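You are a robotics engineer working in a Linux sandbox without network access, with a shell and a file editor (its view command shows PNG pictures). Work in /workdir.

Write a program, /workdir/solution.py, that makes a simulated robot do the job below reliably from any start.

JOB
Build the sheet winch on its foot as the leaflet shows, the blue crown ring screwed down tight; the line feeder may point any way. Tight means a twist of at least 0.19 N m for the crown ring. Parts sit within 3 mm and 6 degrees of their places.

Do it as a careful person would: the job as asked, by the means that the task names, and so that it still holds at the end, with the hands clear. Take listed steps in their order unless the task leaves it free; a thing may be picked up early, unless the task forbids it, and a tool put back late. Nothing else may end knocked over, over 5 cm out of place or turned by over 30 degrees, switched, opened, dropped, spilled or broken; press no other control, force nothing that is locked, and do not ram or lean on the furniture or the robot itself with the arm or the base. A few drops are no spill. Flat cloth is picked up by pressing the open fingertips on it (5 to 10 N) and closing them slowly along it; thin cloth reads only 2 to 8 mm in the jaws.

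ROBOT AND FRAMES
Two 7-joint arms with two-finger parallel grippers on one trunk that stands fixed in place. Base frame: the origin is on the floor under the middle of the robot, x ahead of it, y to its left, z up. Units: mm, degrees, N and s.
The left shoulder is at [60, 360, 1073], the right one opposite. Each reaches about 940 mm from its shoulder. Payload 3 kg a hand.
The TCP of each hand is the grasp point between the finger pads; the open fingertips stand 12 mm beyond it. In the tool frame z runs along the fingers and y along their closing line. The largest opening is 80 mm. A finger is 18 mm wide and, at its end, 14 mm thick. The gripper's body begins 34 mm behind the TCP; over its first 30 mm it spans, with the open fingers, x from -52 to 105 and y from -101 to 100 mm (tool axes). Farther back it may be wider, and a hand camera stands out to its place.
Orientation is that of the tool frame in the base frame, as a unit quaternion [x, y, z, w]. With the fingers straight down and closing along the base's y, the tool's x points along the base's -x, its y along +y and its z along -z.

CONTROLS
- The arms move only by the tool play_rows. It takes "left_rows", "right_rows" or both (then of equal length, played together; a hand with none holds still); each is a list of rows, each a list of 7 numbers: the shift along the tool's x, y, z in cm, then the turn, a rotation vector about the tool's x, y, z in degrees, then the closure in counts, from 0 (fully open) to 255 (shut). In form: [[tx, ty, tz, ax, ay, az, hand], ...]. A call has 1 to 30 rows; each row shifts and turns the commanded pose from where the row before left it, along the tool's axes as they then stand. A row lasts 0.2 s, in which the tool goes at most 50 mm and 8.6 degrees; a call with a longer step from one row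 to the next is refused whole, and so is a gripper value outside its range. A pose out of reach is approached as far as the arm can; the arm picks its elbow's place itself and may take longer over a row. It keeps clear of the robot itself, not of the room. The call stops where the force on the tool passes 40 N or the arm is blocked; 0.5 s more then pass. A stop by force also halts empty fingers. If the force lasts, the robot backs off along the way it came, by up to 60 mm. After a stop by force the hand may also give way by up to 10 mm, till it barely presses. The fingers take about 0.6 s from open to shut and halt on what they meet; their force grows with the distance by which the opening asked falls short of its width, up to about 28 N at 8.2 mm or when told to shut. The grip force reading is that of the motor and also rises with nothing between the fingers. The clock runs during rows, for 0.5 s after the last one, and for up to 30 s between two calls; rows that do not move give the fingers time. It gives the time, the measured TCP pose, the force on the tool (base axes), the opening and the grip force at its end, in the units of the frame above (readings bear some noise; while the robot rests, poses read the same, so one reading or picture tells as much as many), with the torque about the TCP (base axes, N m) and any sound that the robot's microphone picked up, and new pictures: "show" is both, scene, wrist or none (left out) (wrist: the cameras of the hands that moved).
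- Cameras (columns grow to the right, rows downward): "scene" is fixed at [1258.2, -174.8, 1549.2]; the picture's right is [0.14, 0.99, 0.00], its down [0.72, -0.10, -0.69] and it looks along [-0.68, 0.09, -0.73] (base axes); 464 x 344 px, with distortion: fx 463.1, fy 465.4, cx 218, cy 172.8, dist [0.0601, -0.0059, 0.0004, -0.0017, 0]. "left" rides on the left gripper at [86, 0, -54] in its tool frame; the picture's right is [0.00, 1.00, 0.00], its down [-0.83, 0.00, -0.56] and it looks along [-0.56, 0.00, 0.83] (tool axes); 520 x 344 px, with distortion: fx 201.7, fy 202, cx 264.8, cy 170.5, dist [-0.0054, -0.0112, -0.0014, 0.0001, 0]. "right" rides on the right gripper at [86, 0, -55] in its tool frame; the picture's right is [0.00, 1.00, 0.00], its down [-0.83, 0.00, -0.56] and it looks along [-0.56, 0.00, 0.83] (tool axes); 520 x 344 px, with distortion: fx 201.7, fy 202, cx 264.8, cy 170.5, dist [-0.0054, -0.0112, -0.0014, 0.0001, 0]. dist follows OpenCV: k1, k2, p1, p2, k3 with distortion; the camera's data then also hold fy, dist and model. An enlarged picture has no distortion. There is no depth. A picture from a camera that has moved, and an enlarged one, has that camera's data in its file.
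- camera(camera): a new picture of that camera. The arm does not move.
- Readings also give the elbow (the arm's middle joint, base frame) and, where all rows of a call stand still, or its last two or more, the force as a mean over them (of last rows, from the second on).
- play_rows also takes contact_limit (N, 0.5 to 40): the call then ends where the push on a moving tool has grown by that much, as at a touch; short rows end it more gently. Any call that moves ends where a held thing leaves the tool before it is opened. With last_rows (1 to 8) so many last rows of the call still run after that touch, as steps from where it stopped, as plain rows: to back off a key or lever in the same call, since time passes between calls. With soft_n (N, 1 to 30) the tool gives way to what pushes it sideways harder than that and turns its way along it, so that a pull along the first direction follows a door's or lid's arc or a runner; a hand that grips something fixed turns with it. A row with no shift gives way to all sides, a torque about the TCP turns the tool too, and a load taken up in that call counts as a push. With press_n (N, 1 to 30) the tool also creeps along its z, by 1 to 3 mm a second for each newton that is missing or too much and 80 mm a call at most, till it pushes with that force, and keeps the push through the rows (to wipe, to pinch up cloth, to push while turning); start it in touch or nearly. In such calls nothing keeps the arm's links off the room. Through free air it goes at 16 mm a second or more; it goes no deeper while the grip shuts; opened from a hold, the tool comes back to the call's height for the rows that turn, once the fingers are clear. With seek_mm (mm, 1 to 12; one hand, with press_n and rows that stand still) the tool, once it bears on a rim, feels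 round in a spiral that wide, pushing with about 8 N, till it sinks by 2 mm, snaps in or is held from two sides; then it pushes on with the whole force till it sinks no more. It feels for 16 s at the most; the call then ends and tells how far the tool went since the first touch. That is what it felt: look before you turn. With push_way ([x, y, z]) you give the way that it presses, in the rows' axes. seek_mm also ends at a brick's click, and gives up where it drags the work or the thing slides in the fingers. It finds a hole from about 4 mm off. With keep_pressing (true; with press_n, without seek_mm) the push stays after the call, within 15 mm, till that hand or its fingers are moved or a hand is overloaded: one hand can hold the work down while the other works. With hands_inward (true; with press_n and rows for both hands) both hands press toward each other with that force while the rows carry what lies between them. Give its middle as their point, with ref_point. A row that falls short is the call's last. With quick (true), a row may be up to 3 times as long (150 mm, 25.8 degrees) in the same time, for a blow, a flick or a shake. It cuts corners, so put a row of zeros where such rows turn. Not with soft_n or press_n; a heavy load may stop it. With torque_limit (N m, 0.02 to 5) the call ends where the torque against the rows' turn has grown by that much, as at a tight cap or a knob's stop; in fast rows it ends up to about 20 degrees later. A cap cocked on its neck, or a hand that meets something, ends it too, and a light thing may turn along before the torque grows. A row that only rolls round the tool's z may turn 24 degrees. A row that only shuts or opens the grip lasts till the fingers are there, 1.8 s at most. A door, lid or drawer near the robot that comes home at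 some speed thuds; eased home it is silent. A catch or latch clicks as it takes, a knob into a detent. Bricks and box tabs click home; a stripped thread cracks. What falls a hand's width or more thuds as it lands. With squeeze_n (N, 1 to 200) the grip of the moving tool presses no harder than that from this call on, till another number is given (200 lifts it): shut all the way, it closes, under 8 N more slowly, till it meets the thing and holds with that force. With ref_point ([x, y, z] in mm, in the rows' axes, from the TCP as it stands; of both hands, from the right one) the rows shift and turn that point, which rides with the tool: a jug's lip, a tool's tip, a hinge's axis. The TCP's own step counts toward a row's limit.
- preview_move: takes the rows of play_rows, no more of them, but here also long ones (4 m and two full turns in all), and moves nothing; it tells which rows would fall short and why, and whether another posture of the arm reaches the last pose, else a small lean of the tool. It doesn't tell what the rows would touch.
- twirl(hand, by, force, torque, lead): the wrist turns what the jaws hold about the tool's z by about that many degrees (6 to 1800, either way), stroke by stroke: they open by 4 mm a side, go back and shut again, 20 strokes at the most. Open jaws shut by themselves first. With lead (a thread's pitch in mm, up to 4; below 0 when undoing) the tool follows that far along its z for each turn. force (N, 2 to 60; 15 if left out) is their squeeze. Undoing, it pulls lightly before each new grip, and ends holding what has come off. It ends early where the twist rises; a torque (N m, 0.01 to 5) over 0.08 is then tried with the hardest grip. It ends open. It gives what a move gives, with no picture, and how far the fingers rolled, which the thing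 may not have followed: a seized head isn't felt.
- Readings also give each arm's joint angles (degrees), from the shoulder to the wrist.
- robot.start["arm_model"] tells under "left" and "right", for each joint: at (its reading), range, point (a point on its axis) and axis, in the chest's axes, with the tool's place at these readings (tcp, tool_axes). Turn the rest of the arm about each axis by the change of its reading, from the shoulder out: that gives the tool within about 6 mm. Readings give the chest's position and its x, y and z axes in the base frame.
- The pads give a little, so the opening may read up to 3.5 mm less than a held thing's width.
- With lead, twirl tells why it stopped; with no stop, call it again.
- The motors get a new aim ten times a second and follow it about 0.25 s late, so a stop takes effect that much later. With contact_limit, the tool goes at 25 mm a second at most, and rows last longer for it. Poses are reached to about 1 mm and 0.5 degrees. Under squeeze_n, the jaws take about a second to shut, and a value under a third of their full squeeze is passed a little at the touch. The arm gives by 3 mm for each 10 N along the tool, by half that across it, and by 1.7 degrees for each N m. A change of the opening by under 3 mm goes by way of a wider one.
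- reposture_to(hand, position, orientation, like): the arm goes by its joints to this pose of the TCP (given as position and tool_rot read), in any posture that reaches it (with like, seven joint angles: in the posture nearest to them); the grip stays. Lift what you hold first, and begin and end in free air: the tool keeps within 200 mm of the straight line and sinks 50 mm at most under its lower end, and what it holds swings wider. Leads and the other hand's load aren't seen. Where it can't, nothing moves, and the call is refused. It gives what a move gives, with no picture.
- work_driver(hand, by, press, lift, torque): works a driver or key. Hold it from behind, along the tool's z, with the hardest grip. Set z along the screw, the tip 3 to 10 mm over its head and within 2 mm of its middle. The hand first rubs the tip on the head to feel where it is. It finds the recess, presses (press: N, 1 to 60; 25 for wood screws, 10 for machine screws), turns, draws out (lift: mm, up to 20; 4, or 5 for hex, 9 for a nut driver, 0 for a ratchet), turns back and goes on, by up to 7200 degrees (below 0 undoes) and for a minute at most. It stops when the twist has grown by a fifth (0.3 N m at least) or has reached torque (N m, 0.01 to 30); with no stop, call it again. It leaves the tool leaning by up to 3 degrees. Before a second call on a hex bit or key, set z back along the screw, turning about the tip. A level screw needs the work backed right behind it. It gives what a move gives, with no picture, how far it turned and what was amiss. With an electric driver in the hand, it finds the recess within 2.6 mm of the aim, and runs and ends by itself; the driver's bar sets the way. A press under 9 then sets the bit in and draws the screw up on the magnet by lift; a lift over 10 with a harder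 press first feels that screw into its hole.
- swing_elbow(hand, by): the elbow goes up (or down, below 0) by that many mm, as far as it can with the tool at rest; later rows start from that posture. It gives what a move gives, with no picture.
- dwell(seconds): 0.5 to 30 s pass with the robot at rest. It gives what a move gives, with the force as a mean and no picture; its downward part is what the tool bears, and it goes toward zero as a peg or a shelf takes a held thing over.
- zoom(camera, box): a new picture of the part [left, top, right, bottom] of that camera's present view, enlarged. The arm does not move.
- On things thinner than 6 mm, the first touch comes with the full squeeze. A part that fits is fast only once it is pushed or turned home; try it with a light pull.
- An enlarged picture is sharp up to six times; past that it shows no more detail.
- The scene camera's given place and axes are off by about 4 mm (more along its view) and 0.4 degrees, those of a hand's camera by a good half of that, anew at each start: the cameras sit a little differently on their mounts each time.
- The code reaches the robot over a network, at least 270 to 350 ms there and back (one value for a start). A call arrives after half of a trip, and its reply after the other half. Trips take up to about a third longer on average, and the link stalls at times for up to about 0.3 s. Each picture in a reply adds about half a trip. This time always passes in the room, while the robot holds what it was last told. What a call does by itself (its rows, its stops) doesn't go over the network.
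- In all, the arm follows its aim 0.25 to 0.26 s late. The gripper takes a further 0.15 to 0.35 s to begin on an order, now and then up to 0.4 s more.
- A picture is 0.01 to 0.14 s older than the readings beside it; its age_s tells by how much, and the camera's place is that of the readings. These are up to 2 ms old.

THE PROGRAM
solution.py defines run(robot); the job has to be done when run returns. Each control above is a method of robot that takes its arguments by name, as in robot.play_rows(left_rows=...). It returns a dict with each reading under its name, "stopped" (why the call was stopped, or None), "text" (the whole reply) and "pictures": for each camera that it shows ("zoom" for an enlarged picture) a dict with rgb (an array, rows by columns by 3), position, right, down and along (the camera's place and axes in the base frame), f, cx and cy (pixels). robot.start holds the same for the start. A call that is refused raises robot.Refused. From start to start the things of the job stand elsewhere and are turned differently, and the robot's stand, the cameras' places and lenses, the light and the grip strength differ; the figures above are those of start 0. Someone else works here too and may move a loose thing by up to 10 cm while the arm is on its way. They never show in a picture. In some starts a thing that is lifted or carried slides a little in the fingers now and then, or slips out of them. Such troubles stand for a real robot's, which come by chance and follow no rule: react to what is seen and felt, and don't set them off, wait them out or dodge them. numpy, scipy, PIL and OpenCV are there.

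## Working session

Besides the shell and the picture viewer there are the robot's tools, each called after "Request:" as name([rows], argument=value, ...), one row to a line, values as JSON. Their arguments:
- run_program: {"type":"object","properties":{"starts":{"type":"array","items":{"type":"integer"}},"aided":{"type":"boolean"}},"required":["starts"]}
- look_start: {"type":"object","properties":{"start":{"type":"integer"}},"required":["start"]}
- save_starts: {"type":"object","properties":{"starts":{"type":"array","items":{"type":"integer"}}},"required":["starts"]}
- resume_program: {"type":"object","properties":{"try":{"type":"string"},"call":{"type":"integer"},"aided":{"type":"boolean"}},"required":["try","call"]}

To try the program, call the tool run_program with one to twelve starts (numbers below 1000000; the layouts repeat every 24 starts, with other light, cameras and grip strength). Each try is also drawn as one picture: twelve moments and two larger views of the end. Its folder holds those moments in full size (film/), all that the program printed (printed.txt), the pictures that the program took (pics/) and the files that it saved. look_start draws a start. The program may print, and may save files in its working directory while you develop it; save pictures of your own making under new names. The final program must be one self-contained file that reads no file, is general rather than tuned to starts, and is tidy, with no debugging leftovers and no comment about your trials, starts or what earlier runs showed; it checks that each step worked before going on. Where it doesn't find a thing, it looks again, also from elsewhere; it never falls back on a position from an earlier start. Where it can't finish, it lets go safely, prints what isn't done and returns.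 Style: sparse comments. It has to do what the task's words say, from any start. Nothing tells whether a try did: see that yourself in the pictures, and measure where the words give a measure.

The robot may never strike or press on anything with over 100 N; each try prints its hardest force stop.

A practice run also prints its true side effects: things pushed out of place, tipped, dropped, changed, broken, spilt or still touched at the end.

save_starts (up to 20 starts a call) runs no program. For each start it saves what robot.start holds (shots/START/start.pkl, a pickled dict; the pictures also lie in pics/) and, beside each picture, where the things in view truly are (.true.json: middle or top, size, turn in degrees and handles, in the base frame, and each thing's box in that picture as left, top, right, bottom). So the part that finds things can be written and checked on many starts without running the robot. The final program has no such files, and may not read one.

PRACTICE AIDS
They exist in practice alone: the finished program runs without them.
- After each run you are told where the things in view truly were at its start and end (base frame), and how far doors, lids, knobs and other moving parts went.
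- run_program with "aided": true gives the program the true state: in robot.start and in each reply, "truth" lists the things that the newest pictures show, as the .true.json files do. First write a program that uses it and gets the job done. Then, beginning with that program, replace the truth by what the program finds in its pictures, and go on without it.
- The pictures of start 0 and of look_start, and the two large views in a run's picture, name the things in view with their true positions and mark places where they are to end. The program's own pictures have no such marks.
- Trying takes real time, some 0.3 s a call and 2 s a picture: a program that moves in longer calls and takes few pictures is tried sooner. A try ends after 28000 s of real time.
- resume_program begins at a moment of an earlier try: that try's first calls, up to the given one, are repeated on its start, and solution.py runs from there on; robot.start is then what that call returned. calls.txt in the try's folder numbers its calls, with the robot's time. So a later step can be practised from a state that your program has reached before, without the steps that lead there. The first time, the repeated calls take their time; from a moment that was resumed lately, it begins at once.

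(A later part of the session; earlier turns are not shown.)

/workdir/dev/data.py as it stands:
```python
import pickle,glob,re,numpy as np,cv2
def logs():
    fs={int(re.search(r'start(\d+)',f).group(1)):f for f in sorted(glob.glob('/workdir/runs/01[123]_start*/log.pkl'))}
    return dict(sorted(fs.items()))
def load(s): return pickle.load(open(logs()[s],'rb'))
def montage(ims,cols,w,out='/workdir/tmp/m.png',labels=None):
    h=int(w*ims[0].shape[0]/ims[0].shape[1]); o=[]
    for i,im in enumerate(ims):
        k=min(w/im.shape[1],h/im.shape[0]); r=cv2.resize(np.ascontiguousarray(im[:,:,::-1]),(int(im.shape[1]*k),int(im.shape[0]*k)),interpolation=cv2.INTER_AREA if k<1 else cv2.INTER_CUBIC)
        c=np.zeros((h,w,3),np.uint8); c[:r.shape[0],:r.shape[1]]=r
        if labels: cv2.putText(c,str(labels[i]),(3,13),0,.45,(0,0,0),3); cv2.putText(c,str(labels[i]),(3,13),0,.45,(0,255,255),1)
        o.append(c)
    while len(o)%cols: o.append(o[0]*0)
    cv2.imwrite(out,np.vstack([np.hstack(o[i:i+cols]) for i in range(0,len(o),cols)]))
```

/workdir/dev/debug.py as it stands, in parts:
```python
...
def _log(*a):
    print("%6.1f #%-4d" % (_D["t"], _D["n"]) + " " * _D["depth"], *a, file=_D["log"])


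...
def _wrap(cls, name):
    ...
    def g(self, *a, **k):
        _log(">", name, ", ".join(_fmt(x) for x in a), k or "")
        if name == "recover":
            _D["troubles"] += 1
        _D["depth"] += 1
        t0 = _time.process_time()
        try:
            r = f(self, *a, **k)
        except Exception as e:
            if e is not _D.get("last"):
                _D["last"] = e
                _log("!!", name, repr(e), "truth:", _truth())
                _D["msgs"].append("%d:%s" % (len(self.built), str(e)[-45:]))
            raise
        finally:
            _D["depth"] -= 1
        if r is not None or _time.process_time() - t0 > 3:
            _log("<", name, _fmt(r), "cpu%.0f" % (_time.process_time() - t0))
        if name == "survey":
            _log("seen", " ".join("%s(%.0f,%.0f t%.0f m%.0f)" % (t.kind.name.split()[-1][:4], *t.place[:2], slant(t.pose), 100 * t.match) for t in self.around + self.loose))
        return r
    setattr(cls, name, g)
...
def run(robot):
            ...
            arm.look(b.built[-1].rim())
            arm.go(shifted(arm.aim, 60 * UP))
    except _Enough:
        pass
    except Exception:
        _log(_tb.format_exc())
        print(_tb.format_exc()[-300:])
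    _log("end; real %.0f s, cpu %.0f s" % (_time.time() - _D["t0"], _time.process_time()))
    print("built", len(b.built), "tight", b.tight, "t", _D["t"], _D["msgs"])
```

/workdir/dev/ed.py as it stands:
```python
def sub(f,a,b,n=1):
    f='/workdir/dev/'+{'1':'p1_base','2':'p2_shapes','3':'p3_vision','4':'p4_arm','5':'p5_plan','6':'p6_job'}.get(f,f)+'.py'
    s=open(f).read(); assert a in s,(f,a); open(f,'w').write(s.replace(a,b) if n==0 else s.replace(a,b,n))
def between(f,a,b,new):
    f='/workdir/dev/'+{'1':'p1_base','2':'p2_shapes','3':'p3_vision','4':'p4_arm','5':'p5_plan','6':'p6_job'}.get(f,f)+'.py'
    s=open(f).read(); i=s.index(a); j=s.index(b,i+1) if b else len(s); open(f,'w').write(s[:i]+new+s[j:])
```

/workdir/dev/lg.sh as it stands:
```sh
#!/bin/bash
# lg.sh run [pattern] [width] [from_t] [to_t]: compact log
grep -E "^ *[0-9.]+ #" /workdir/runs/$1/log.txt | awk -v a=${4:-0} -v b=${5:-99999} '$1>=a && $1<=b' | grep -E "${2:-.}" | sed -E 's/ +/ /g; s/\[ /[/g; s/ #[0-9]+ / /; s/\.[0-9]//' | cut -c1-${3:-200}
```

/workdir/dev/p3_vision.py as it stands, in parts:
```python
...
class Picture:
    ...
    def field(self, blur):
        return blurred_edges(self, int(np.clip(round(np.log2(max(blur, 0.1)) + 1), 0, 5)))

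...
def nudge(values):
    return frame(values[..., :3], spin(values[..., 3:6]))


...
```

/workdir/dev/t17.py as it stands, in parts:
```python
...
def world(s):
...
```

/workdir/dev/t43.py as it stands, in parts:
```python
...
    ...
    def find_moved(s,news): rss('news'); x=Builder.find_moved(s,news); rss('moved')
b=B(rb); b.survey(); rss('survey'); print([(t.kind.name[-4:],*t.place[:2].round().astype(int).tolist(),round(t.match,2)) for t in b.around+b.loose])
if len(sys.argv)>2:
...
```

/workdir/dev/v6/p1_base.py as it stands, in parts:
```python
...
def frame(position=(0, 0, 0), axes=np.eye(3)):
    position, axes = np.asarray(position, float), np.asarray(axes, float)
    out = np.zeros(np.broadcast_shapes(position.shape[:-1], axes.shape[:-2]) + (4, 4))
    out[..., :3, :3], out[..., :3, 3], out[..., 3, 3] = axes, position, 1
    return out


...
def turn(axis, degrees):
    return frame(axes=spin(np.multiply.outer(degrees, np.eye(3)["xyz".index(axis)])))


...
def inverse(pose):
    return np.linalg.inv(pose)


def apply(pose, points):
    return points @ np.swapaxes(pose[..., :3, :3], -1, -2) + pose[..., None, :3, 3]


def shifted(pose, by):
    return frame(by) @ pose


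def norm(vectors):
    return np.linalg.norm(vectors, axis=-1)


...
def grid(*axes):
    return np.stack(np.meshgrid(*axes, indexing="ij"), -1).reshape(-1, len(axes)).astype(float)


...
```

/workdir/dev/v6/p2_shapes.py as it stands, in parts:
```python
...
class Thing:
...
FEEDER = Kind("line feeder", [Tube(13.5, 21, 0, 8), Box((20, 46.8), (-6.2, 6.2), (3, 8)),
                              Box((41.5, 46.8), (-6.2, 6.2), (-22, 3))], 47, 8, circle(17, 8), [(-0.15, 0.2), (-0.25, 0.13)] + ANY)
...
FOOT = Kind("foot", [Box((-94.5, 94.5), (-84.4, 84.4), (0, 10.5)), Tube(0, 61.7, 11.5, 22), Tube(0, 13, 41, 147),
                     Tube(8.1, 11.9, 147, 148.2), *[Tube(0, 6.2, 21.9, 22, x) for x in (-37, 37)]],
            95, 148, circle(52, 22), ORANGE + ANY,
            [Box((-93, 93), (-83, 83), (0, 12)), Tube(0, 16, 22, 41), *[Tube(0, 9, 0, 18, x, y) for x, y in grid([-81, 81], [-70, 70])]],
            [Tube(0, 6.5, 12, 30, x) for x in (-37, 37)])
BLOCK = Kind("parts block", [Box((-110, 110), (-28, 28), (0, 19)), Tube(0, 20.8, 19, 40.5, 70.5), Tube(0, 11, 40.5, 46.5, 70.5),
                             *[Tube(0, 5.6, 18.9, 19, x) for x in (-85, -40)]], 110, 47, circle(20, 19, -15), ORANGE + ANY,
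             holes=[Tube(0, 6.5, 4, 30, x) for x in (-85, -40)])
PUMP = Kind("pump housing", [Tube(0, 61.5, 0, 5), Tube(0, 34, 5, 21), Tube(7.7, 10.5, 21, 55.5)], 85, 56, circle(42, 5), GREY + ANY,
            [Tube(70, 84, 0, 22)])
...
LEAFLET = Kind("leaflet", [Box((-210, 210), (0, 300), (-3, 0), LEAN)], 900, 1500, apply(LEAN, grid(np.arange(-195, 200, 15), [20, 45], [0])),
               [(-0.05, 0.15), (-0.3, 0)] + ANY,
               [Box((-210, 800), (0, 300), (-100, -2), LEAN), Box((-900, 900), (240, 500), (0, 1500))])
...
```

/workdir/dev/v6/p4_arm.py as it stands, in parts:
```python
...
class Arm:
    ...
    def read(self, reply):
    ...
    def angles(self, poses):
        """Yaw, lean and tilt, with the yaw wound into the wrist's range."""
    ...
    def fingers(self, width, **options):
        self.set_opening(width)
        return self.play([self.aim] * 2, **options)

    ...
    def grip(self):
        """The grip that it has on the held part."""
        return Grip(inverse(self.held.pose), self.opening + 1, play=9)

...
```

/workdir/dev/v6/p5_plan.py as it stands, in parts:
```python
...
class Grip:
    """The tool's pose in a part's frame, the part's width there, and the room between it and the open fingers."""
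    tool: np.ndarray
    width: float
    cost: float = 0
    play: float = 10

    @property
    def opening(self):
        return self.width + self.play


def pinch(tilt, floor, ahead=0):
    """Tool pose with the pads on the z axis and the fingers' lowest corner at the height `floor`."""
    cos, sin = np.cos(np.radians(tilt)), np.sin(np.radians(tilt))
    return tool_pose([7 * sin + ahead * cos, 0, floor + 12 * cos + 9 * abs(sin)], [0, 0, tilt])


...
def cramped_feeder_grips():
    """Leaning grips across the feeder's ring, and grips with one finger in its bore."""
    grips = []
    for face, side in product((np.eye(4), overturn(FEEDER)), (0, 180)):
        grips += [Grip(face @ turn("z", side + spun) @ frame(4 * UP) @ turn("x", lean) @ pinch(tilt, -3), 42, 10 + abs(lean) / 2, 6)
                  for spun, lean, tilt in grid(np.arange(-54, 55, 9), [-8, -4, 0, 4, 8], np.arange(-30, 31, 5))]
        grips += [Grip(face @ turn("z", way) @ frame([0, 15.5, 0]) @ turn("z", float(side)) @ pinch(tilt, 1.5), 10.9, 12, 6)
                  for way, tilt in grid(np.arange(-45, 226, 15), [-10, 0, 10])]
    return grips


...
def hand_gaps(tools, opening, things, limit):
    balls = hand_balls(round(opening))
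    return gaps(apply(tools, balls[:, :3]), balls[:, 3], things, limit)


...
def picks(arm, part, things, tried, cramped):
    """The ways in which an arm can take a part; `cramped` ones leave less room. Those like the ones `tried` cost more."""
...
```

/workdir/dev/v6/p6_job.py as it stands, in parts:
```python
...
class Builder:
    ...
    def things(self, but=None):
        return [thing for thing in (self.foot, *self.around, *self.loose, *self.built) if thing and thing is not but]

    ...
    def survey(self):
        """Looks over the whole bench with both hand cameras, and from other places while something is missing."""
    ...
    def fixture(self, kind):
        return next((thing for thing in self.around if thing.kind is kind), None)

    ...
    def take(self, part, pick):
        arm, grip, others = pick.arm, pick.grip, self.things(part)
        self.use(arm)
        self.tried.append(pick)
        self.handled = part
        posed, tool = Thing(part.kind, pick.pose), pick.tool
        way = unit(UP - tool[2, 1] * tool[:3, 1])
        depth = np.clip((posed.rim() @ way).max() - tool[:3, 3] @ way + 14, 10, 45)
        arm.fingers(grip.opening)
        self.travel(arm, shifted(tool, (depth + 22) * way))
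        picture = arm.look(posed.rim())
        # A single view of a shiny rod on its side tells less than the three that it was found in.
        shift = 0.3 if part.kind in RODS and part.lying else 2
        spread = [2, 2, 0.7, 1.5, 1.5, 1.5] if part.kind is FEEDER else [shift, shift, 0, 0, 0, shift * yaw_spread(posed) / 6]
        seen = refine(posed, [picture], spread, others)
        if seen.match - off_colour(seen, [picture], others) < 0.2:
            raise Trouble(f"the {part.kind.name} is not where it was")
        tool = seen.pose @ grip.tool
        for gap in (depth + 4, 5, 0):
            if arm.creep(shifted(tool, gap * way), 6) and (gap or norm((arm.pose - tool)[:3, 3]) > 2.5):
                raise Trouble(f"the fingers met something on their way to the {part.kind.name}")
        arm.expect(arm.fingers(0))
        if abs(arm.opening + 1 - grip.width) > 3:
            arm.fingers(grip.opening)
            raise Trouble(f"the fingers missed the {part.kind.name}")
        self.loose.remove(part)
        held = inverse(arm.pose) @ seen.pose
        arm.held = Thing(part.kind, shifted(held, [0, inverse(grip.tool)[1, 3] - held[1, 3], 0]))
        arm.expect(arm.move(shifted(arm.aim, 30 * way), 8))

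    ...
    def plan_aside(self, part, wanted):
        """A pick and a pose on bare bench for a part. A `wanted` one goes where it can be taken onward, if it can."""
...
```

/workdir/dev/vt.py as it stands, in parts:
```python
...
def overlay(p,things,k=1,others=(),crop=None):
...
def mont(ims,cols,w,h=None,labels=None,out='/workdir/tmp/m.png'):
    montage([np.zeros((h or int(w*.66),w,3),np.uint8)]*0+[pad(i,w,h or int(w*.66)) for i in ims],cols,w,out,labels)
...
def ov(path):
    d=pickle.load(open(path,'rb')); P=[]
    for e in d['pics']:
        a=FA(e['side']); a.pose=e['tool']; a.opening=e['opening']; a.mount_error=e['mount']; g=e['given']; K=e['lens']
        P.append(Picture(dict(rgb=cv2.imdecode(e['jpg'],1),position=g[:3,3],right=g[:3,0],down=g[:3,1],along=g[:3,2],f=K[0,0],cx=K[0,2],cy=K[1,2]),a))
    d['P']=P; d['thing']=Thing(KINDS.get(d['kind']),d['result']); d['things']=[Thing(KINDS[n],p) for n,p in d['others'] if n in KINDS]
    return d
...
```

View /workdir/tmp/m.png

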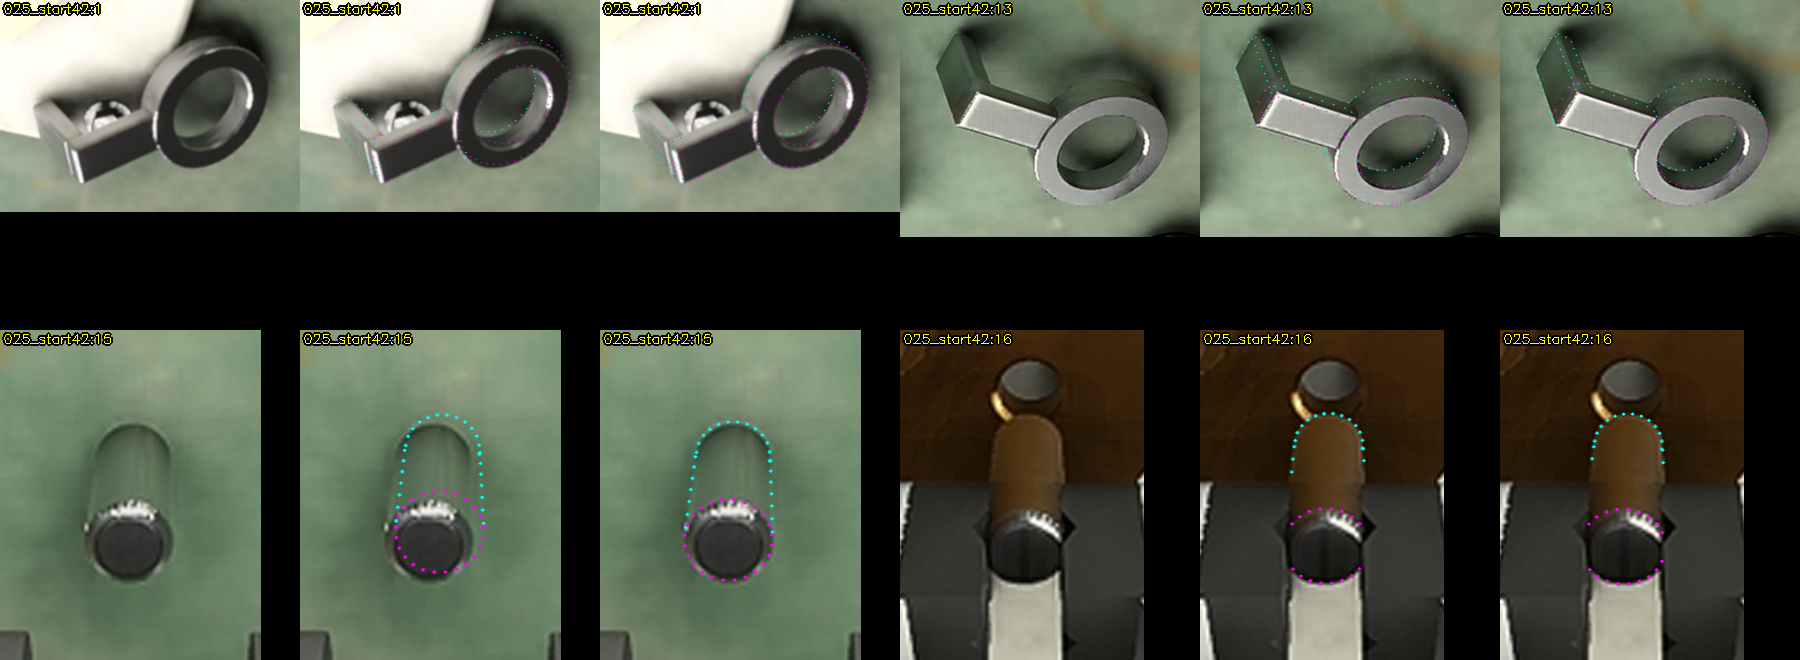

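```bash
cd /workdir; python - <<'EOF'
import pickle
for n in range(13,27):
    d=pickle.load(open('/workdir/runs/025_start42/ov%03d.pkl'%n,'rb'))
    print(n,d['kind'],[(t['centre'],t['tilt'],t['yaw']) for t in d['truth'] if 'feeder' in t['name']])
EOF
grep -E "~ ov0(1[3-9]|2)" runs/025_start42/log.txt | cut -c1-60; awk '$1>168 && $1<275' runs/025_start42/joints.txt | cut -c1-75 | awk 'NR%2==0'; grep -i sound runs/025_start42/log.txt | cut -c1-200
```

```text
13 line feeder [([602.0, 197.0, 730.0], 20, -136.0)]
14 line feeder [([602.0, 197.0, 730.0], 20, -136.0)]
15 gear pin [([602.0, 197.0, 730.0], 20, -136.0)]
16 gear pin [([602.0, 197.0, 730.0], 20, -136.0)]
17 gear pin [([602.0, 197.0, 730.0], 20, -136.0)]
18 gear pin [([602.0, 197.0, 730.0], 20, -136.0)]
19 gear pin [([602.0, 197.0, 730.0], 20, -136.0)]
20 gear pin [([602.0, 197.0, 730.0], 20, -136.0)]
21 gear pin [([602.0, 197.0, 730.0], 20, -136.0)]
22 gear pin [([602.0, 197.0, 730.0], 20, -136.0)]
23 gear [([603.0, 235.0, 740.0], 180, -158.0)]
24 gear [([604.0, 235.0, 740.0], 180, -158.0)]
25 gear [([604.0, 235.0, 740.0], 180, -158.0)]
26 gear [([604.0, 235.0, 740.0], 180, -158.0)]
 171.1 #101      ~ ov013 line feeder@[612.5 207.3 733.3] til
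 171.1 #101      ~ ov014 line feeder@[614.5 209.2 741. ] til
 181.4 #105    ~ ov015 gear pin@[ 609.9 -225.7  725. ] tilt0
 195.9 #114      ~ ov016 gear pin@[750.1 -46.4 765.7] tilt0 
 195.9 #114      ~ ov017 gear pin@[750.2 -46.4 766. ] tilt0 
 213.7 #124    ~ ov018 gear pin@[750.3 -46.9 737.4] tilt0 m0
 226.0 #128    ~ ov019 gear pin@[659.    3.6 725. ] tilt0 m0
 240.0 #137      ~ ov020 gear pin@[749.8  27.6 763.3] tilt1 
 240.0 #137      ~ ov021 gear pin@[751.2  28.8 763.9] tilt4 
 262.2 #148    ~ ov022 gear pin@[749.8  27.4 737. ] tilt0 m0
 270.5 #152    ~ ov023 gear@[566.4 265.2 725. ] tilt0 m0.51 
 288.9 #163     ~ ov024 gear@[566.4 264.4 724.8] tilt2 m0.48
 288.9 #163     ~ ov025 gear@[566.5 264.3 724.8] tilt2 m0.48
 288.9 #163     ~ ov026 gear@[566.4 264.8 725. ] tilt0 m0.47
 177.4 #102 l p [648.8 187.  924.9][165.  -0.   4.] [  15.   20.    2.  116
 181.4 #104 l p [ 604.6 -226.4  786.8][162.  -0.  20.] [  48.   61.    0.  
 185.0 #107 l p [ 603.9 -223.9  756.9][162.   0.  20.] [  48.   64.   -0.  
 187.9 #109 l p [ 604.3 -225.   752.3][162.  -0.  20.] [  48.   65.    0.  
 191.7 #111 l p [ 604.2 -224.1  925.4][162.  -0.  20.] [  46.   46.    3.  
 195.9 #113 l p [746.1 -50.6 791.9][-138.    0.   20.] [ 34.  68.   0.  53.
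 199.3 #116 l p [745.8 -51.9 776.9][-138.    0.   20.] [ 35.  71.   0.  50.
 203.9 #118 l p [746.1 -51.1 764.1][-138.    0.   20.] [ 35.  73.  -0.  49.
 207.3 #120 l p [746.6 -51.2 804. ][-138.    0.   20.] [ 34.  67.   0.  53.
 211.8 #122 l r [718.2   7.7 924.5][-60.   0. -12.] [ 26.  39.   1.  86.   
 217.3 #125 l p [718.3   7.7 924.4][-60.   0. -12.] [ 26.  39.   1.  86.   
 226.0 #127 l p [662.3   9.8 787.1][80. -0. 50.] [19. 50.  3. 92. 68. 52. 5
 229.7 #130 l p [659.9  10.7 760.7][81. -0. 50.] [19. 53.  3. 91. 69. 51. 4
 232.5 #132 l p [660.2  11.1 754.7][80.  0. 50.] [19. 54.  3. 90. 69. 50. 4
 236.3 #134 l p [659.3  10.6 924.1][80.  0. 50.] [19. 34.  2. 98. 62. 56. 6
 240.0 #136 l p [750.9  34.7 794.2][81.  0. 50.] [15. 62.  2. 69. 59. 59. 6
 243.0 #139 l p [751.2  33.6 780.9][81. -1. 49.] [15. 64.  2. 67. 58. 60. 6
 251.1 #141 l p [750.7  35.  766.9][80.  0. 49.] [14. 66.  3. 66. 58. 59. 6
 254.3 #143 l p [750.8  34.9 806.5][80.  0. 49.] [14. 60.  3. 70. 57. 60. 6
 259.1 #145 l r [705.3 -17.9 949.9][ 45.  -0. -12.] [ 34.  42.  -1.  76. -1
 262.2 #147 l p [705.4 -18.2 924.6][ 45.  -0. -12.] [ 34.  44.  -1.  76. -1
 268.5 #150 l r [571.2 267.8 899.8][42.  0. 25.] [  4.  18.   0. 120.  20. 
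 272.8 #153 l p [571.6 270.1 757.3][42.  0. 25.] [  4.  36.   2. 118.  24. 
```

```bash
cd /workdir; bash dev/lg.sh 025_start39 "." 230 139 300 | grep -vE "~ ov|views|> plan|> set_a" | tail -42; ls runs/025_start39/pics | tail -2
```

```text
 146 fingers 47 -> 47.1 [750.2 260.5 924.7][165. -0. 4.] F [-0.2 0.2 -0.2]
 153 creep to [876.9 157.5 755.7] err [-1.2 -0.8 1.5] [-0. 0. -0.] lag [-0.2 -0.2 0.7] F [0.9 0.5 0.1]
 154 creep to [876.9 157.5 746.7] err [-0.1 -0. 0.2] [0.1 0.1 0.1] lag [-0.3 -0.3 0.9] F [0.3 0.4 0. ]
 155 creep to [876.9 157.5 741.7] err [-0.4 0.1 -0.5] [0.1 -0.3 0. ] lag [-0.7 -0.2 0.4] F [-0.5 -0.1 0. ]
 157 fingers 0 -> 35.7 [876.7 157.7 741.5][168. 0. 25.] F [0. -0.2 0.1]
 159 > hover left, Goal 
 166 > look_in_hand left 
 166 < look_in_hand 0.86 cpu0
 166 < hover ([649.1 178.9 725. ][180. 0. 180.], 0.00) cpu0
 166 > set_down left, [649.1 178.9 725. ][180. 0. 180.] 
 168 creep to [645.8 178.9 747. ] err [0.2 -0.4 -0.4] [-0.1 0.1 -0.2] lag [-0.5 -0. -0.3] F [0.8 -0.7 0. ]
 169 · play_ l {'contact_limit': 3} p [646.3, 179.4, 740.8] F [0.1, 0.1, -0.4] o 35.7 STOP stopped in row 3 (left hand): the force stopped in row 3 (left hand): the force on the tool changed by as much as was asked; the commanded 
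 169 creep to [645.8 178.9 735. ] err [0.8 0.1 6.1] [-0.1 0.1 -0.2] lag [0. 0. 0.] F [0.1 0.1 -0.4]
 171 fingers 45.7 -> 45.8 [646.6 179.1 741.1][180. -0. 26.] F [-0.2 0.1 0. ]
 172 > study bearing spacer@[649.1 178.9 725. ] tilt0 m0.00 
 180 fingers 80 -> 79.7 [601.8 191.8 925. ][-15. 0. 4.] F [0.2 -0. 0. ]
 187 < study (bearing spacer@[650.8 180. 725. ] tilt0 m0.66) cpu0
 187 < set_aside True cpu1
 187 < make_way None cpu5
 187 < advance None cpu5
 187 > advance 
 187 > make_way line feeder@[822.5 40.4 740.7] tilt8 m0.41 {'wanted': False}
 187 < plan_aside None cpu3
 187 < set_aside False cpu3
 187 > shove line feeder@[822.5 40.4 740.7] tilt8 m0.41 
 198 fingers 0 -> 0.0 [696.5 166. 924.7][165. 0. 4.] F [0.1 -0.1 0. ]
 209 creep to [856.7 26.6 766.2] err [0.7 0.2 0.8] [0.1 0.1 -0.2] lag [0.1 0.4 0.1] F [0.1 -0.4 -0.1]
 210 · play_ l {'contact_limit': 4} p [855.9, 26.6, 765.1] F [-1.0, 0.6, 0.6] o 0.0 STOP stopped in row 2 (left hand): the force stopped in row 2 (left hand): the force on the tool changed by as much as was asked; the commanded po
 210 creep to [856.7 26.6 762.2] err [-0.6 -0.4 3.2] [-0.3 0. -0.1] lag [0. 0. 0.] F [-1. 0.6 0.6]
 212 creep to [834.9 47.4 765.4] err [1. -0.9 -1.2] [-0.1 -0.1 0.1] lag [1. -0.9 -1.2] F [1. 0. 0.9]
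 214 < shove None cpu3
 214 !! make_way Trouble('no grip suits the line feeder') truth: feed[825, 59, 736] t9
 214 > recover 
 214 > free_hand 
 216 > seated gear pin@[750.3 -48. 737. ] tilt0 m0.00 {'match': 0.4}
 222 fingers 80 -> 80.0 [705.1 -2.9 925. ][-45. 0. -12.] F [0.2 -0.2 0. ]
 231 < seated False cpu0
 231 > survey 
 266 > find_moved list 
 266 newness [796.9 60.8 737. ] 0.69
 282 hunt ov019 line feeder [796.9 60.8 737. ] -> None None cpu6 truth: feed[825, 59, 736] t9
 282 newness [826.9 36.8 737. ] 0.53
192_zoom.json
192_zoom.png
```

```bash
cd /workdir; cat > tmp/a.py <<'EOF'
exec(open('/workdir/dev/vt.py').read())
ims=[];lab=[]
for n in (1,2,19):
    d=ov('/workdir/runs/025_start39/ov%03d.pkl'%n)
    print(n,[t for t in d['truth'] if 'feeder' in t['name']], d['result'].round(2))
    if n==2: continue
    for p in d['P']: ims.append(overlay(p,[d['thing']] if n==1 else [],1)); lab.append(str(n))
mont(ims,3,600,400,lab)
EOF
sed -n '/^def ov/,/^$/p' dev/vt.py; python tmp/a.py; grep -E "~ ov00" runs/025_start39/log.txt | cut -c1-120; cat dev/t17.py
```

```text
def overlay(p,things,k=1,others=(),crop=None):
    im=cv2.resize(np.ascontiguousarray(p.rgb),None,fx=k,fy=k,interpolation=cv2.INTER_CUBIC); allp=[]
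    for t in things:
        o=Outline(p,t,[t,p.hand]+[x for x in others if x is not t]); uv=(p.project(apply(t.pose,o.points))+.5)*k-.5
        for (u,v),w in zip(uv,norm(o.pattern)): cv2.circle(im,(int(u*4),int(v*4)),4,(255,0,255) if w>.5 else (0,255,255),-1,cv2.LINE_AA,2)
        allp.append(uv)
    if crop:
        uv=np.vstack(allp)
        if len(uv):
            lo=np.maximum(uv.min(0)-crop,0).astype(int); hi=(uv.max(0)+crop).astype(int); im=im[lo[1]:hi[1],lo[0]:hi[0]]
    return im
def mont(ims,cols,w,h=None,labels=None,out='/workdir/tmp/m.png'):
    montage([np.zeros((h or int(w*.66),w,3),np.uint8)]*0+[pad(i,w,h or int(w*.66)) for i in ims],cols,w,out,labels)
def pad(im,w,h):
    k=min(w/im.shape[1],h/im.shape[0]); r=cv2.resize(im,(max(1,int(im.shape[1]*k)),max(1,int(im.shape[0]*k))),interpolation=cv2.INTER_AREA if k<1 else cv2.INTER_CUBIC)
    o=np.zeros((h,w,3),np.uint8); o[:r.shape[0],:r.shape[1]]=r; return o
def cal_all(starts=None,show=False):
    out={}
    for s in starts or logs():
        L=load(s); arms={k:FA(k) for k in('right','left')}; P=pics(L,'calib',arms)
        for k,a in arms.items():
            ps=[p for p in P if p.arm is a]
            f=calibrate(a,Thing(FOOT,frame([*(L['foot'][:2] if s!=6 else (610,150)),TABLE])@turn('z',90.*(s in(5,10,15)))),ps)
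            if show: print(s,k[0],len(ps),f.place[:2],rotation_vector(f.pose[:3,:3])[2].round(1),round(f.match,2),a.mount_error[:3,3],rotation_vector(a.mount_error[:3,:3]))
            out[s,k]=(a.mount_error,f.pose)
    pickle.dump(out,open('/workdir/tmp/cal.pkl','wb')); return out
def loaded(s):
    C=pickle.load(open('/workdir/tmp/cal.pkl','rb')); L=load(s); arms={k:FA(k) for k in('right','left')}
    for k in arms: arms[k].mount_error=C[s,k][0]; arms[k].foot=Thing(FOOT,C[s,k][1])
    return L,arms
def circ(r,z,x=0,y=0,n=48):
    a=np.linspace(0,2*np.pi,n,endpoint=False); o=np.c_[np.cos(a),np.sin(a),0*a]
    return np.array([x,y,z])+r*o, np.c_[-o[:,1],o[:,0],0*a], o
def line(a,b,o,n=20):
    p=np.linspace(a,b,n+2)[1:-1]; return p,np.tile(unit(np.array(b,float)-a),(n,1)),np.tile(np.array(o,float),(n,1))
def scan(views,edge,da=np.arange(-3,3.01,.1),db=np.arange(-4,4.01,.25),way2=UP,top=2):
    """views: (picture, thing). returns peaks of (d_out, d_z, score)"""
    P,T,O=edge; G=grid(da,db); S=np.zeros(len(G)); n=0
    for p,t in views:
        W=apply(t.pose,P); eye=p.pose[:3,3]; ok=p.covers(W)&~hidden(W+2.5*unit(eye-W),eye,[t,p.hand])
        if ok.sum()<3: continue
        pat=edge_pattern(p.project(apply(t.pose,P+T))-p.project(W))[ok]
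        Q=P[ok][None]+G[:,0,None,None]*O[ok][None]+G[:,1,None,None]*np.array(way2)
        S+=sample(p.field(0),p.project(apply(t.pose,Q.reshape(-1,3))).reshape(len(G),-1,2)).reshape(len(G),-1)@pat.ravel(); n+=ok.sum()
    S=(S/max(n,1)).reshape(len(da),len(db)).astype(np.float32); pk=np.flatnonzero((S==cv2.dilate(S,np.ones((5,5)))).ravel()); pk=pk[np.argsort(-S.ravel()[pk])][:top]
    return ' | '.join('%+.2f %+.2f (%.2f)'%(*G[i],S.ravel()[i]) for i in pk)
NAMES={'gear pin':PIN,'winch gear':GEAR,'roller cage':CAGE,'thrust ring':THRUST,'bearing spacer':SPACER,'winch drum':DRUM,'tailing jaw':JAW,'drive shaft':SHAFT,'crown ring':CROWN,'winch parts block':BLOCK,'pump housing':PUMP,'line feeder':FEEDER}
def truths(L):
    T={}
    for t in L['start']['truth']+L['truth']:
        if not any(n==t['name'] and norm(np.array(c)-t['centre'])<6 for n,c in T): T[t['name'],tuple(t['centre'])]=t
    return list(T.values())
def true_thing(t):
    k=NAMES[t['name']]; return Thing(k,frame([*t['centre'][:2],729 if k is SHAFT else TABLE])@turn('z',float(t['yaw'])))
KINDS={k.name:k for k in (PIN,GEAR,THRUST,CAGE,SPACER,DRUM,JAW,FEEDER,SHAFT,CROWN,FOOT,BLOCK,PUMP,LEAFLET)}
def ov(path):
    d=pickle.load(open(path,'rb')); P=[]
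    for e in d['pics']:
        a=FA(e['side']); a.pose=e['tool']; a.opening=e['opening']; a.mount_error=e['mount']; g=e['given']; K=e['lens']
        P.append(Picture(dict(rgb=cv2.imdecode(e['jpg'],1),position=g[:3,3],right=g[:3,0],down=g[:3,1],along=g[:3,2],f=K[0,0],cx=K[0,2],cy=K[1,2]),a))
    d['P']=P; d['thing']=Thing(KINDS.get(d['kind']),d['result']); d['things']=[Thing(KINDS[n],p) for n,p in d['others'] if n in KINDS]
    return d
def hv(path):
    d=ov(path); N=[]
    for e in d['news']:
        a=FA(e['side']); a.opening=e['opening']; a.mount_error=e['mount']; g=e['given']; K=e['lens']
        p=Picture(dict(rgb=cv2.imdecode(e['jpg'],1),position=g[:3,3],right=g[:3,0],down=g[:3,1],along=g[:3,2],f=K[0,0],cx=K[0,2],cy=K[1,2]),a); p.fields={0:e['field'].astype(np.float32)}; N.append(p)
    d['N']=N; return d
def around(p,t,show=True,k=3,m=20,others=()):
    uv=p.project(t.rim()); lo=np.maximum(uv.min(0)-m,0).astype(int); hi=(uv.max(0)+m).astype(int)
    return overlay(p,[t]*show,k,others)[k*lo[1]:k*hi[1],k*lo[0]:k*hi[0]]
1 [{'name': 'line feeder', 'centre': [833.0, 52.0, 736.0], 'size': [68.0, 42.0, 31.0], 'yaw': 50.0, 'tilt': 9, 'foot_top_z': [715.0, 757.0]}] [[  0.65  -0.76  -0.06 822.62]
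 [  0.75   0.65  -0.11  40.67]
 [  0.12   0.02   0.99 740.81]
 [  0.     0.     0.     1.  ]]
2 [{'name': 'line feeder', 'centre': [833.0, 52.0, 736.0], 'size': [68.0, 42.0, 31.0], 'yaw': 50.0, 'tilt': 9, 'foot_top_z': [715.0, 757.0]}] [[  0.64  -0.77  -0.05 822.53]
 [  0.76   0.64  -0.13  40.39]
 [  0.13   0.04   0.99 740.68]
 [  0.     0.     0.     1.  ]]
19 [{'name': 'line feeder', 'centre': [825.0, 59.0, 736.0], 'size': [68.0, 42.0, 31.0], 'yaw': 39.0, 'tilt': 9, 'foot_top_z': [715.0, 757.0]}] [[  1.     0.     0.   796.91]
 [  0.     1.     0.    60.82]
 [  0.     0.     1.   737.  ]
 [  0.     0.     0.     1.  ]]
 110.8 #68      ~ ov001 line feeder@[822.6  40.7 740.8] tilt7 m0.40 moved [-1.2  0.9 -1.3]
 110.8 #68      ~ ov002 line feeder@[822.5  40.4 740.7] tilt8 m0.41 moved [-0.7 -0.4  0.8]
 110.8 #68      ~ ov003 line feeder@[822.2  39.2 747.2] tilt165 m0.38 moved [ 0.  -0.1 -0.4]
 126.0 #75      ~ ov004 line feeder@[713.5 128.3 738.3] tilt8 m0.18 moved [ 0.1 -0.2 -0.3]
 126.0 #75      ~ ov005 line feeder@[715.1 129.6 738.3] tilt8 m0.20 moved [-0.1 -0.2 -0.3]
 126.0 #75      ~ ov006 line feeder@[714.5 128.5 746.1] tilt171 m0.19 moved [-0.1 -0.2 -0.4]
 139.4 #81      ~ ov007 line feeder@[689.7 273.  738.2] tilt7 m0.18 moved [-0.3 -0.  -0.1]
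 139.4 #81      ~ ov008 line feeder@[691.  275.5 738.4] tilt5 m0.19 moved [-0.   0.   0.1]
 139.4 #81      ~ ov009 line feeder@[690.4 275.1 746.3] tilt175 m0.17 moved [-0.  -0.   0.1]
# offline dry run of the planner: t17.py start...   (env LYING=kindname,yaw lays one part down)
exec(open('/workdir/dev/vt.py').read())
for f in ('p4_arm','p5_plan','p6_job'): exec(compile(open('/workdir/dev/%s.py'%f).read(),f,'exec'))
import os
class R: pass
FOOTS={5:(750,-10,90),10:(750,-10,90),15:(750,-10,90),6:(610,150,0),19:(610,150,0),16:(610,100,0)}
F=pickle.load(open('/workdir/tmp/feed.pkl','rb'))
class Dry(Builder):
    out=None
    def take(s,part,pick):
        s.active=pick.arm; s.tried.append(pick); s.loose.remove(part); pick.arm.held=Thing(part.kind,inverse(pick.grip.tool)); pick.arm.opening=pick.grip.width-1
        s.out.append('%s %s%.0f t%.0f%s'%(part.kind.name.split()[-1][:3],pick.arm.side[0],pick.cost,pick.arm.angles(pick.tool)[2],'!'*(pick.grip.play<9)))
    def hover(s,arm,goal):
        costs,(drop,)=goal.costs(arm,arm.held.kind,[arm.grip()],s.things()); pose=goal.poses[costs.argmin()]
        s.out[-1]+='>%.0f'%costs.min()+(' d%d'%drop if drop else '')+(' ASIDE t%.0f %s'%(slant(pose),pose[:2,3].round()) if not goal.entry else ''); return pose,drop
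    def lower(s,*a): return True
    def release(s,arm): arm.held=None
    def set_down(s,arm,pose): arm.held=None
    def study(s,g,m=0): return [g]
    def shove(s,p): s.out.append("SHOVE")
    def seated(s,*a): return True
def world(s):
    L=load(s); r=R(); r.start=L['start']; B=Dry(r); B.out=[]; x,y,a=FOOTS.get(s,(610,50,0)); B.foot=Thing(FOOT,frame([x,y,TABLE])@turn('z',float(a)))
    for arm in B.arms: arm.foot=B.foot
    T=truths(L)
    if s==10: T.append(dict(name='leaflet',centre=[1074,24],yaw=-90))
    for t in T:
        if t['name']=='leaflet': B.around.append(Thing(LEAFLET,frame([*t['centre'][:2],TABLE])@turn('z',float(t['yaw']))@frame([0,-96,0])))
        elif t['name']=='line feeder': B.loose.append(Thing(FEEDER,F[s]))
        elif t['name'] in NAMES: th=true_thing(t); (B.loose if th.kind in GRIPS else B.around).append(th)
    rims=np.vstack([t.rim() for t in B.things()]); B.bench=cv2.convexHull(rims[rims[:,2]<TABLE+5,:2].astype(np.float32))
    return B
def dry(B,upto=13):
    n=0
    while len(B.built)<upto:
        k=len(B.built); n+=1
        try:
            if n>5: raise Trouble('loop')
            B.advance()
        except Trouble as e:
            part=[t for t in B.loose if t.kind is STEPS[k][0]][0]; B.out.append('FAIL %s @%s'%(e,part.place[:2].round())); B.loose.remove(part); B.built.append(Thing(part.kind,B.seat(B.active).poses[0]))
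        if len(B.built)>k: n=0
if __name__=='__main__':
  for s in map(int,sys.argv[1:]):
    B=world(s); t0=time.time(); dry(B); print(s,'|'.join(B.out),'%.0fs'%(time.time()-t0),flush=True)
```

View /workdir/tmp/m.png

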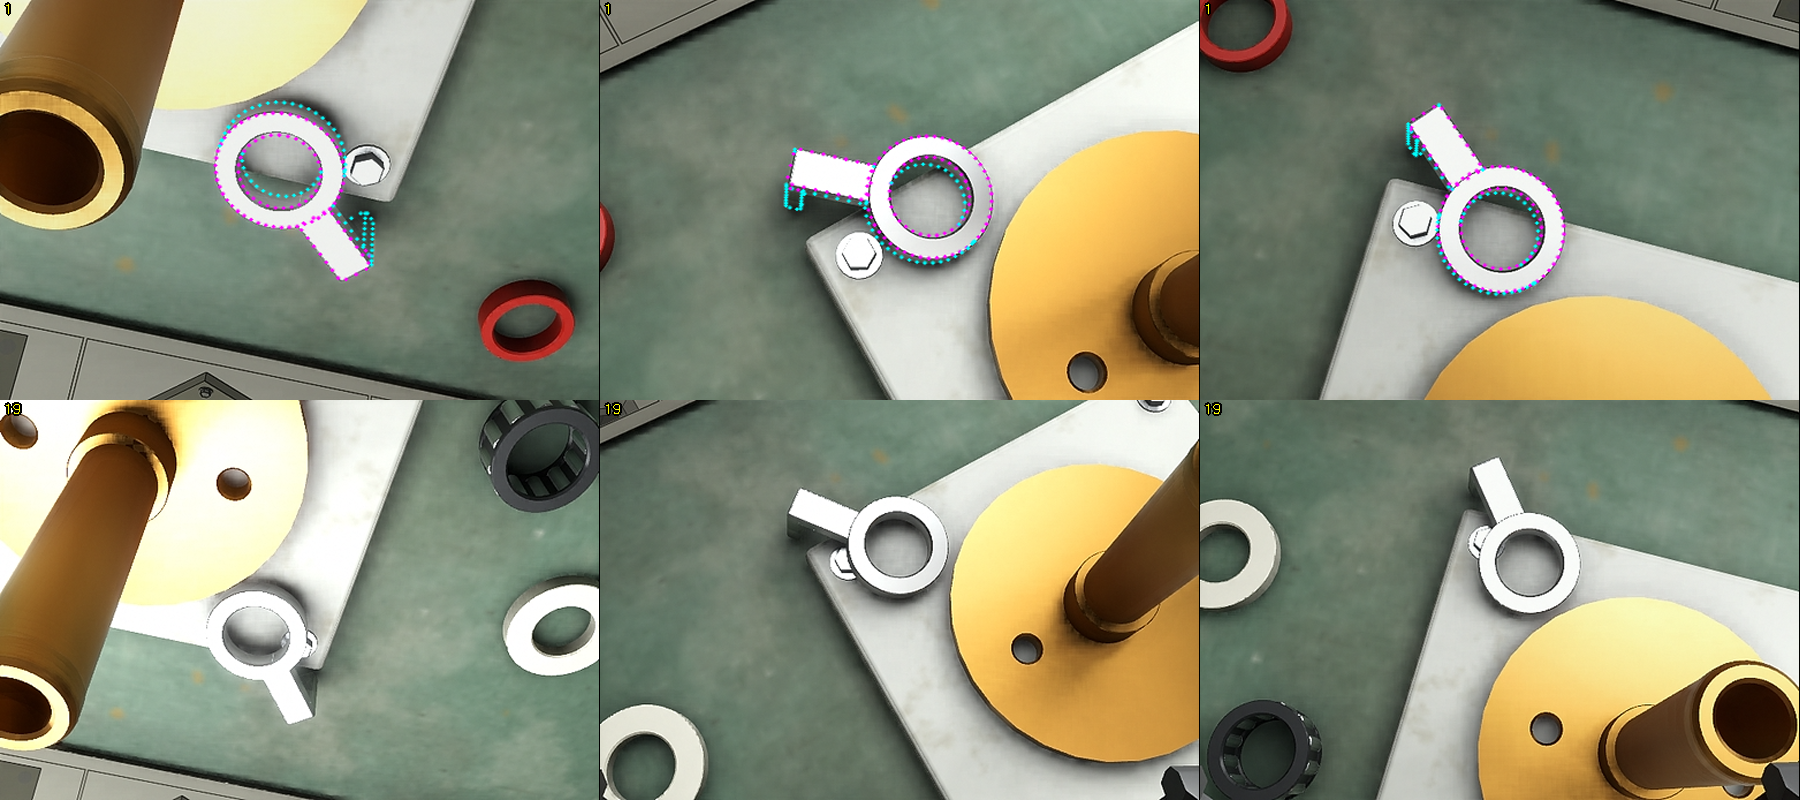

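```bash
cd /workdir; cat > tmp/e.py <<'EOF'
exec(open('/workdir/dev/ed.py').read())
sub('5','''    """The tool's pose in a part's frame, the part's width there, and the room between it and the open fingers."""
''','''    """The tool's pose in a part's frame, the part's width there, and the room between it and the open fingers.

    `slide` is how far the closing fingers draw the part along the tool's y.
    """
''')
sub('5','''    play: float = 10

''','''    play: float = 10
    slide: float = 0

''')
sub('5','''grid(np.arange(-45, 226, 15), [-10, 0, 10])]
''','''grid(np.arange(-45, 226, 15), np.arange(-30, 31, 10))]
    for side, tilt, slide in grid([-1, 1], np.arange(-40, 41, 5), [0, 8, 16]):
        tool = frame([28.4 + slide, 0, 0]) @ turn("z", 90 * side) @ pinch(tilt, 0.5)
        grips.append(Grip(tool, 36.8, 10 + slide / 3 + 0.1 * abs(tilt), 6 + 2 * slide, -side * slide))
''')
sub('6','inverse(grip.tool)[1, 3] - held[1, 3]','inverse(grip.tool)[1, 3] + grip.slide - held[1, 3]')
sub('vt',"p.fields={0:e['field'].astype(np.float32)}","p.mask=(norm(e['field'].astype(np.float32))/np.maximum(norm(p.field(0)),1e-6))[...,None].clip(0,1).astype(np.float16); p=copy(p)")
EOF
python tmp/e.py; cat > tmp/a.py <<'EOF'
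import sys; __name__='x'
exec(open('/workdir/dev/t17.py').read())
for g in cramped_feeder_grips()[-102::13]:
    h=inverse(g.tool); h=shifted(h,[0,g.slide,0]); print(g.slide, apply(h,np.array([[10,0,4],[46.8,0,4.]])).round(1).tolist(), hand_gaps(g.tool[None], g.opening, [Thing(FEEDER, np.eye(4))], 5).round(1))
B=world(15); d=ov('/workdir/runs/025_start39/ov002.pkl')
f=[t for t in B.loose if t.kind is FEEDER][0]; print(f.pose, d['result'], B.fixture(LEAFLET).place, B.arms[1].shoulder)
B.around=[t for t in d['things'] if t.kind in (LEAFLET,BLOCK,PUMP)]; B.foot=[t for t in d['things'] if t.kind is FOOT][0]; print(B.foot.pose)
rng=np.random.default_rng(0)
for k in range(6):
    f.pose=d['result']@nudge(rng.normal(size=6)*[1,1,.3,1,1,2]*(k>0)); t0=time.time()
    P=sorted([p for a in B.arms for p in picks(a,f,B.things(f),[],True)],key=lambda p:p.cost)
    print(len(P),[(p.arm.side[0],p.grip.width,p.grip.slide,round(p.cost),p.arm.angles(p.tool).round().tolist()) for p in P[:3]], time.time()-t0)
print(B.plan_aside(f,False))
EOF
python tmp/a.py
```

```text
0.0 [[3.9, -18.4, 11.7], [3.9, 18.4, 11.7]] [2.1]
8.0 [[1.5, -18.4, 11.0], [1.5, 18.4, 11.0]] [2.9]
16.0 [[0.0, -18.4, 8.5], [-0.0, 18.4, 8.5]] [3.2]
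0.0 [[-2.0, -18.4, 11.4], [-2.0, 18.4, 11.4]] [2.7]
-8.0 [[3.9, 18.4, 11.7], [3.9, -18.4, 11.7]] [2.1]
-16.0 [[1.5, 18.4, 11.0], [1.5, -18.4, 11.0]] [2.9]
-0.0 [[-0.2, 18.4, 9.3], [-0.2, -18.4, 9.3]] [3.1]
-8.0 [[-2.0, 18.4, 11.4], [-2.0, -18.4, 11.4]] [2.7]
[[  0.65  -0.76  -0.09 823.96]
 [  0.75   0.65  -0.1   40.21]
 [  0.14  -0.01   0.99 740.57]
 [  0.     0.     0.     1.  ]] [[  0.64  -0.77  -0.05 822.53]
 [  0.76   0.64  -0.13  40.39]
 [  0.13   0.04   0.99 740.68]
 [  0.     0.     0.     1.  ]] [927.06  67.35 725.  ] [  60.1  359.9 1072.9]
[[  0.    -1.     0.   748.91]
 [  1.     0.     0.   -11.18]
 [  0.     0.     1.   725.  ]
 [  0.     0.     0.     1.  ]]
23 [('l', 36.8, np.float64(16.0), 27, [-40.0, -8.0, -28.0]), ('l', 36.8, np.float64(16.0), 28, [-40.0, -8.0, -38.0]), ('l', 36.8, np.float64(16.0), 28, [-40.0, -8.0, -33.0])] 1.307910442352295
30 [('l', 10.9, 0, 27, [-85.0, -5.0, -23.0]), ('l', 36.8, np.float64(16.0), 27, [-40.0, -8.0, -24.0]), ('l', 10.9, 0, 27, [95.0, 5.0, 23.0])] 1.2674486637115479
9 [('l', 36.8, np.float64(16.0), 29, [-41.0, -8.0, -38.0]), ('l', 36.8, np.float64(16.0), 30, [-41.0, -8.0, -28.0]), ('l', 36.8, np.float64(16.0), 30, [-41.0, -8.0, -33.0])] 1.2722585201263428
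25 [('l', 36.8, np.float64(16.0), 28, [-40.0, -8.0, -26.0]), ('l', 36.8, np.float64(16.0), 29, [-40.0, -8.0, -36.0]), ('l', 36.8, np.float64(16.0), 29, [-40.0, -8.0, -31.0])] 1.2738792896270752
27 [('l', 36.8, np.float64(16.0), 28, [-40.0, -8.0, -24.0]), ('l', 36.8, np.float64(16.0), 28, [-40.0, -8.0, -39.0]), ('l', 36.8, np.float64(16.0), 28, [-40.0, -8.0, -29.0])] 1.3452982902526855
11 [('l', 36.8, np.float64(16.0), 28, [-39.0, -7.0, -37.0]), ('l', 36.8, np.float64(16.0), 28, [-39.0, -7.0, -27.0]), ('l', 36.8, np.float64(16.0), 29, [-39.0, -7.0, -32.0])] 1.3493921756744385
(Pick(arm=<x.Arm object at 0x7f54e364ac10>, grip=Grip(tool=array([[-0.  ,  1.  ,  0.  , 44.4 ],
       [ 0.87,  0.  , -0.5 ,  3.5 ],
       [-0.5 ,  0.  , -0.87, 15.39],
       [ 0.  ,  0.  ,  0.  ,  1.  ]]), width=36.8, cost=np.float64(18.333333333333332), play=np.float64(38.0), slide=np.float64(16.0)), pose=array([[  0.63,  -0.77,  -0.04, 822.04],
       [  0.77,   0.63,  -0.13,  39.5 ],
       [  0.13,   0.05,   0.99, 740.49],
       [  0.  ,   0.  ,   0.  ,   1.  ]]), cost=np.float64(28.122427898794456)), array([[  0.16,  -0.98,  -0.06, 716.61],
       [  0.93,   0.17,  -0.33, 194.55],
       [  0.33,   0.  ,   0.94, 732.  ],
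       [  0.  ,   0.  ,   0.  ,   1.  ]]))
```

```bash
cd /workdir; cat > tmp/e.py <<'EOF'
exec(open('/workdir/dev/ed.py').read())
sub('5','frame([28.4 + slide, 0, 0])','frame([28.6 + slide, 0, 0])')
sub('5','Grip(tool, 36.8,','Grip(tool, 36.3,')
sub('debug','''        if name == "survey":
''','''        if name == "survey":
            _log("rss", __import__("resource").getrusage(0).ru_maxrss // 1024)
''')
sub('debug','''    print("built", len''','''    print("MB", __import__("resource").getrusage(0).ru_maxrss // 1024, "built", len''')
sub('t43','''b=B(rb); b.survey()''','''_h=hunt
def hunt(*a):
    t0=time.process_time(); x=_h(*a); rss('hunt %s %.0f'%(a[0].name,time.process_time()-t0))
    if time.process_time()>70: raise IndexError
    return x
b=B(rb); b.survey()''')
EOF
python tmp/e.py; timeout 500 python dev/t43.py 024_start32 2 2>&1 | tail -30 | cut -c1-200; grep -h "hunt ov" runs/025_*/log.txt runs/024_*/log.txt | sed -E 's/.*hunt ov[0-9]+ ([a-z ]+) \[.*(cpu[0-9]+).*/\1 \2/' | sort | uniq -c | awk '{printf "%s; ", $0}' | sed 's/  */ /g'
```

```text
import 82 now 82 shared 42 t1
pics 101 now 98 shared 43 t1
foot 162 now 162 shared 48 t2
around 199 now 200 shared 48 t6
survey 228 now 201 shared 48 t9
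[('flet', 609, 271, 0.66), ('lock', 640, -122, 0.5), ('sing', 985, 11, 0.43), ('haft', 651, -122, 0.47), ('drum', 812, 149, 0.51), (' jaw', 856, -11, 0.46), ('ring', 830, -124, 0.6), ('acer', 459, 193
pics 228 now 201 shared 48 t9
around 238 now 212 shared 48 t11
news 238 now 217 shared 49 t11
hunt gear pin 5 272 now 221 shared 49 t17
hunt roller cage 14 297 now 221 shared 49 t31
hunt thrust ring 14 297 now 221 shared 49 t46
hunt gear 14 297 now 221 shared 49 t59
hunt bearing spacer 10 297 now 221 shared 49 t69
hunt gear pin 5 297 now 230 shared 49 t75
survey 2 297 now 230 shared 49 t75
 1 bearing spacer cpu11; 1 crown ring cpu11; 1 crown ring cpu18; 1 crown ring cpu9; 1 drive shaft cpu396; 1 drive shaft cpu415; 1 drive shaft cpu43; 4 drive shaft cpu46; 1 drive shaft cpu48; 2 drive shaft cpu49; 2 drive shaft cpu50; 2 drive shaft cpu52; 1 drive shaft cpu53; 3 drive shaft cpu56; 5 drive shaft cpu57; 3 drive shaft cpu58; 3 drive shaft cpu59; 3 drive shaft cpu61; 1 drive shaft cpu63; 1 drive shaft cpu64; 1 drive shaft cpu65; 1 drive shaft cpu66; 1 drive shaft cpu69; 1 drum cpu37; 2 gear cpu11; 5 gear cpu12; 6 gear cpu13; 5 gear cpu14; 4 gear cpu15; 3 gear cpu16; 3 gear cpu17; 3 gear cpu18; 2 gear cpu19; 1 gear cpu20; 4 gear cpu21; 1 gear pin cpu6; 2 gear pin cpu7; 2 gear pin cpu8; 1 gear pin cpu9; 1 line feeder cpu11; 2 line feeder cpu12; 1 line feeder cpu13; 1 line feeder cpu16; 1 line feeder cpu17; 1 line feeder cpu6; 1 roller cage cpu18; 1 tailing jaw cpu18; 1 tailing jaw cpu21; 1 tailing jaw cpu23; 1 thrust ring cpu9; 
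```

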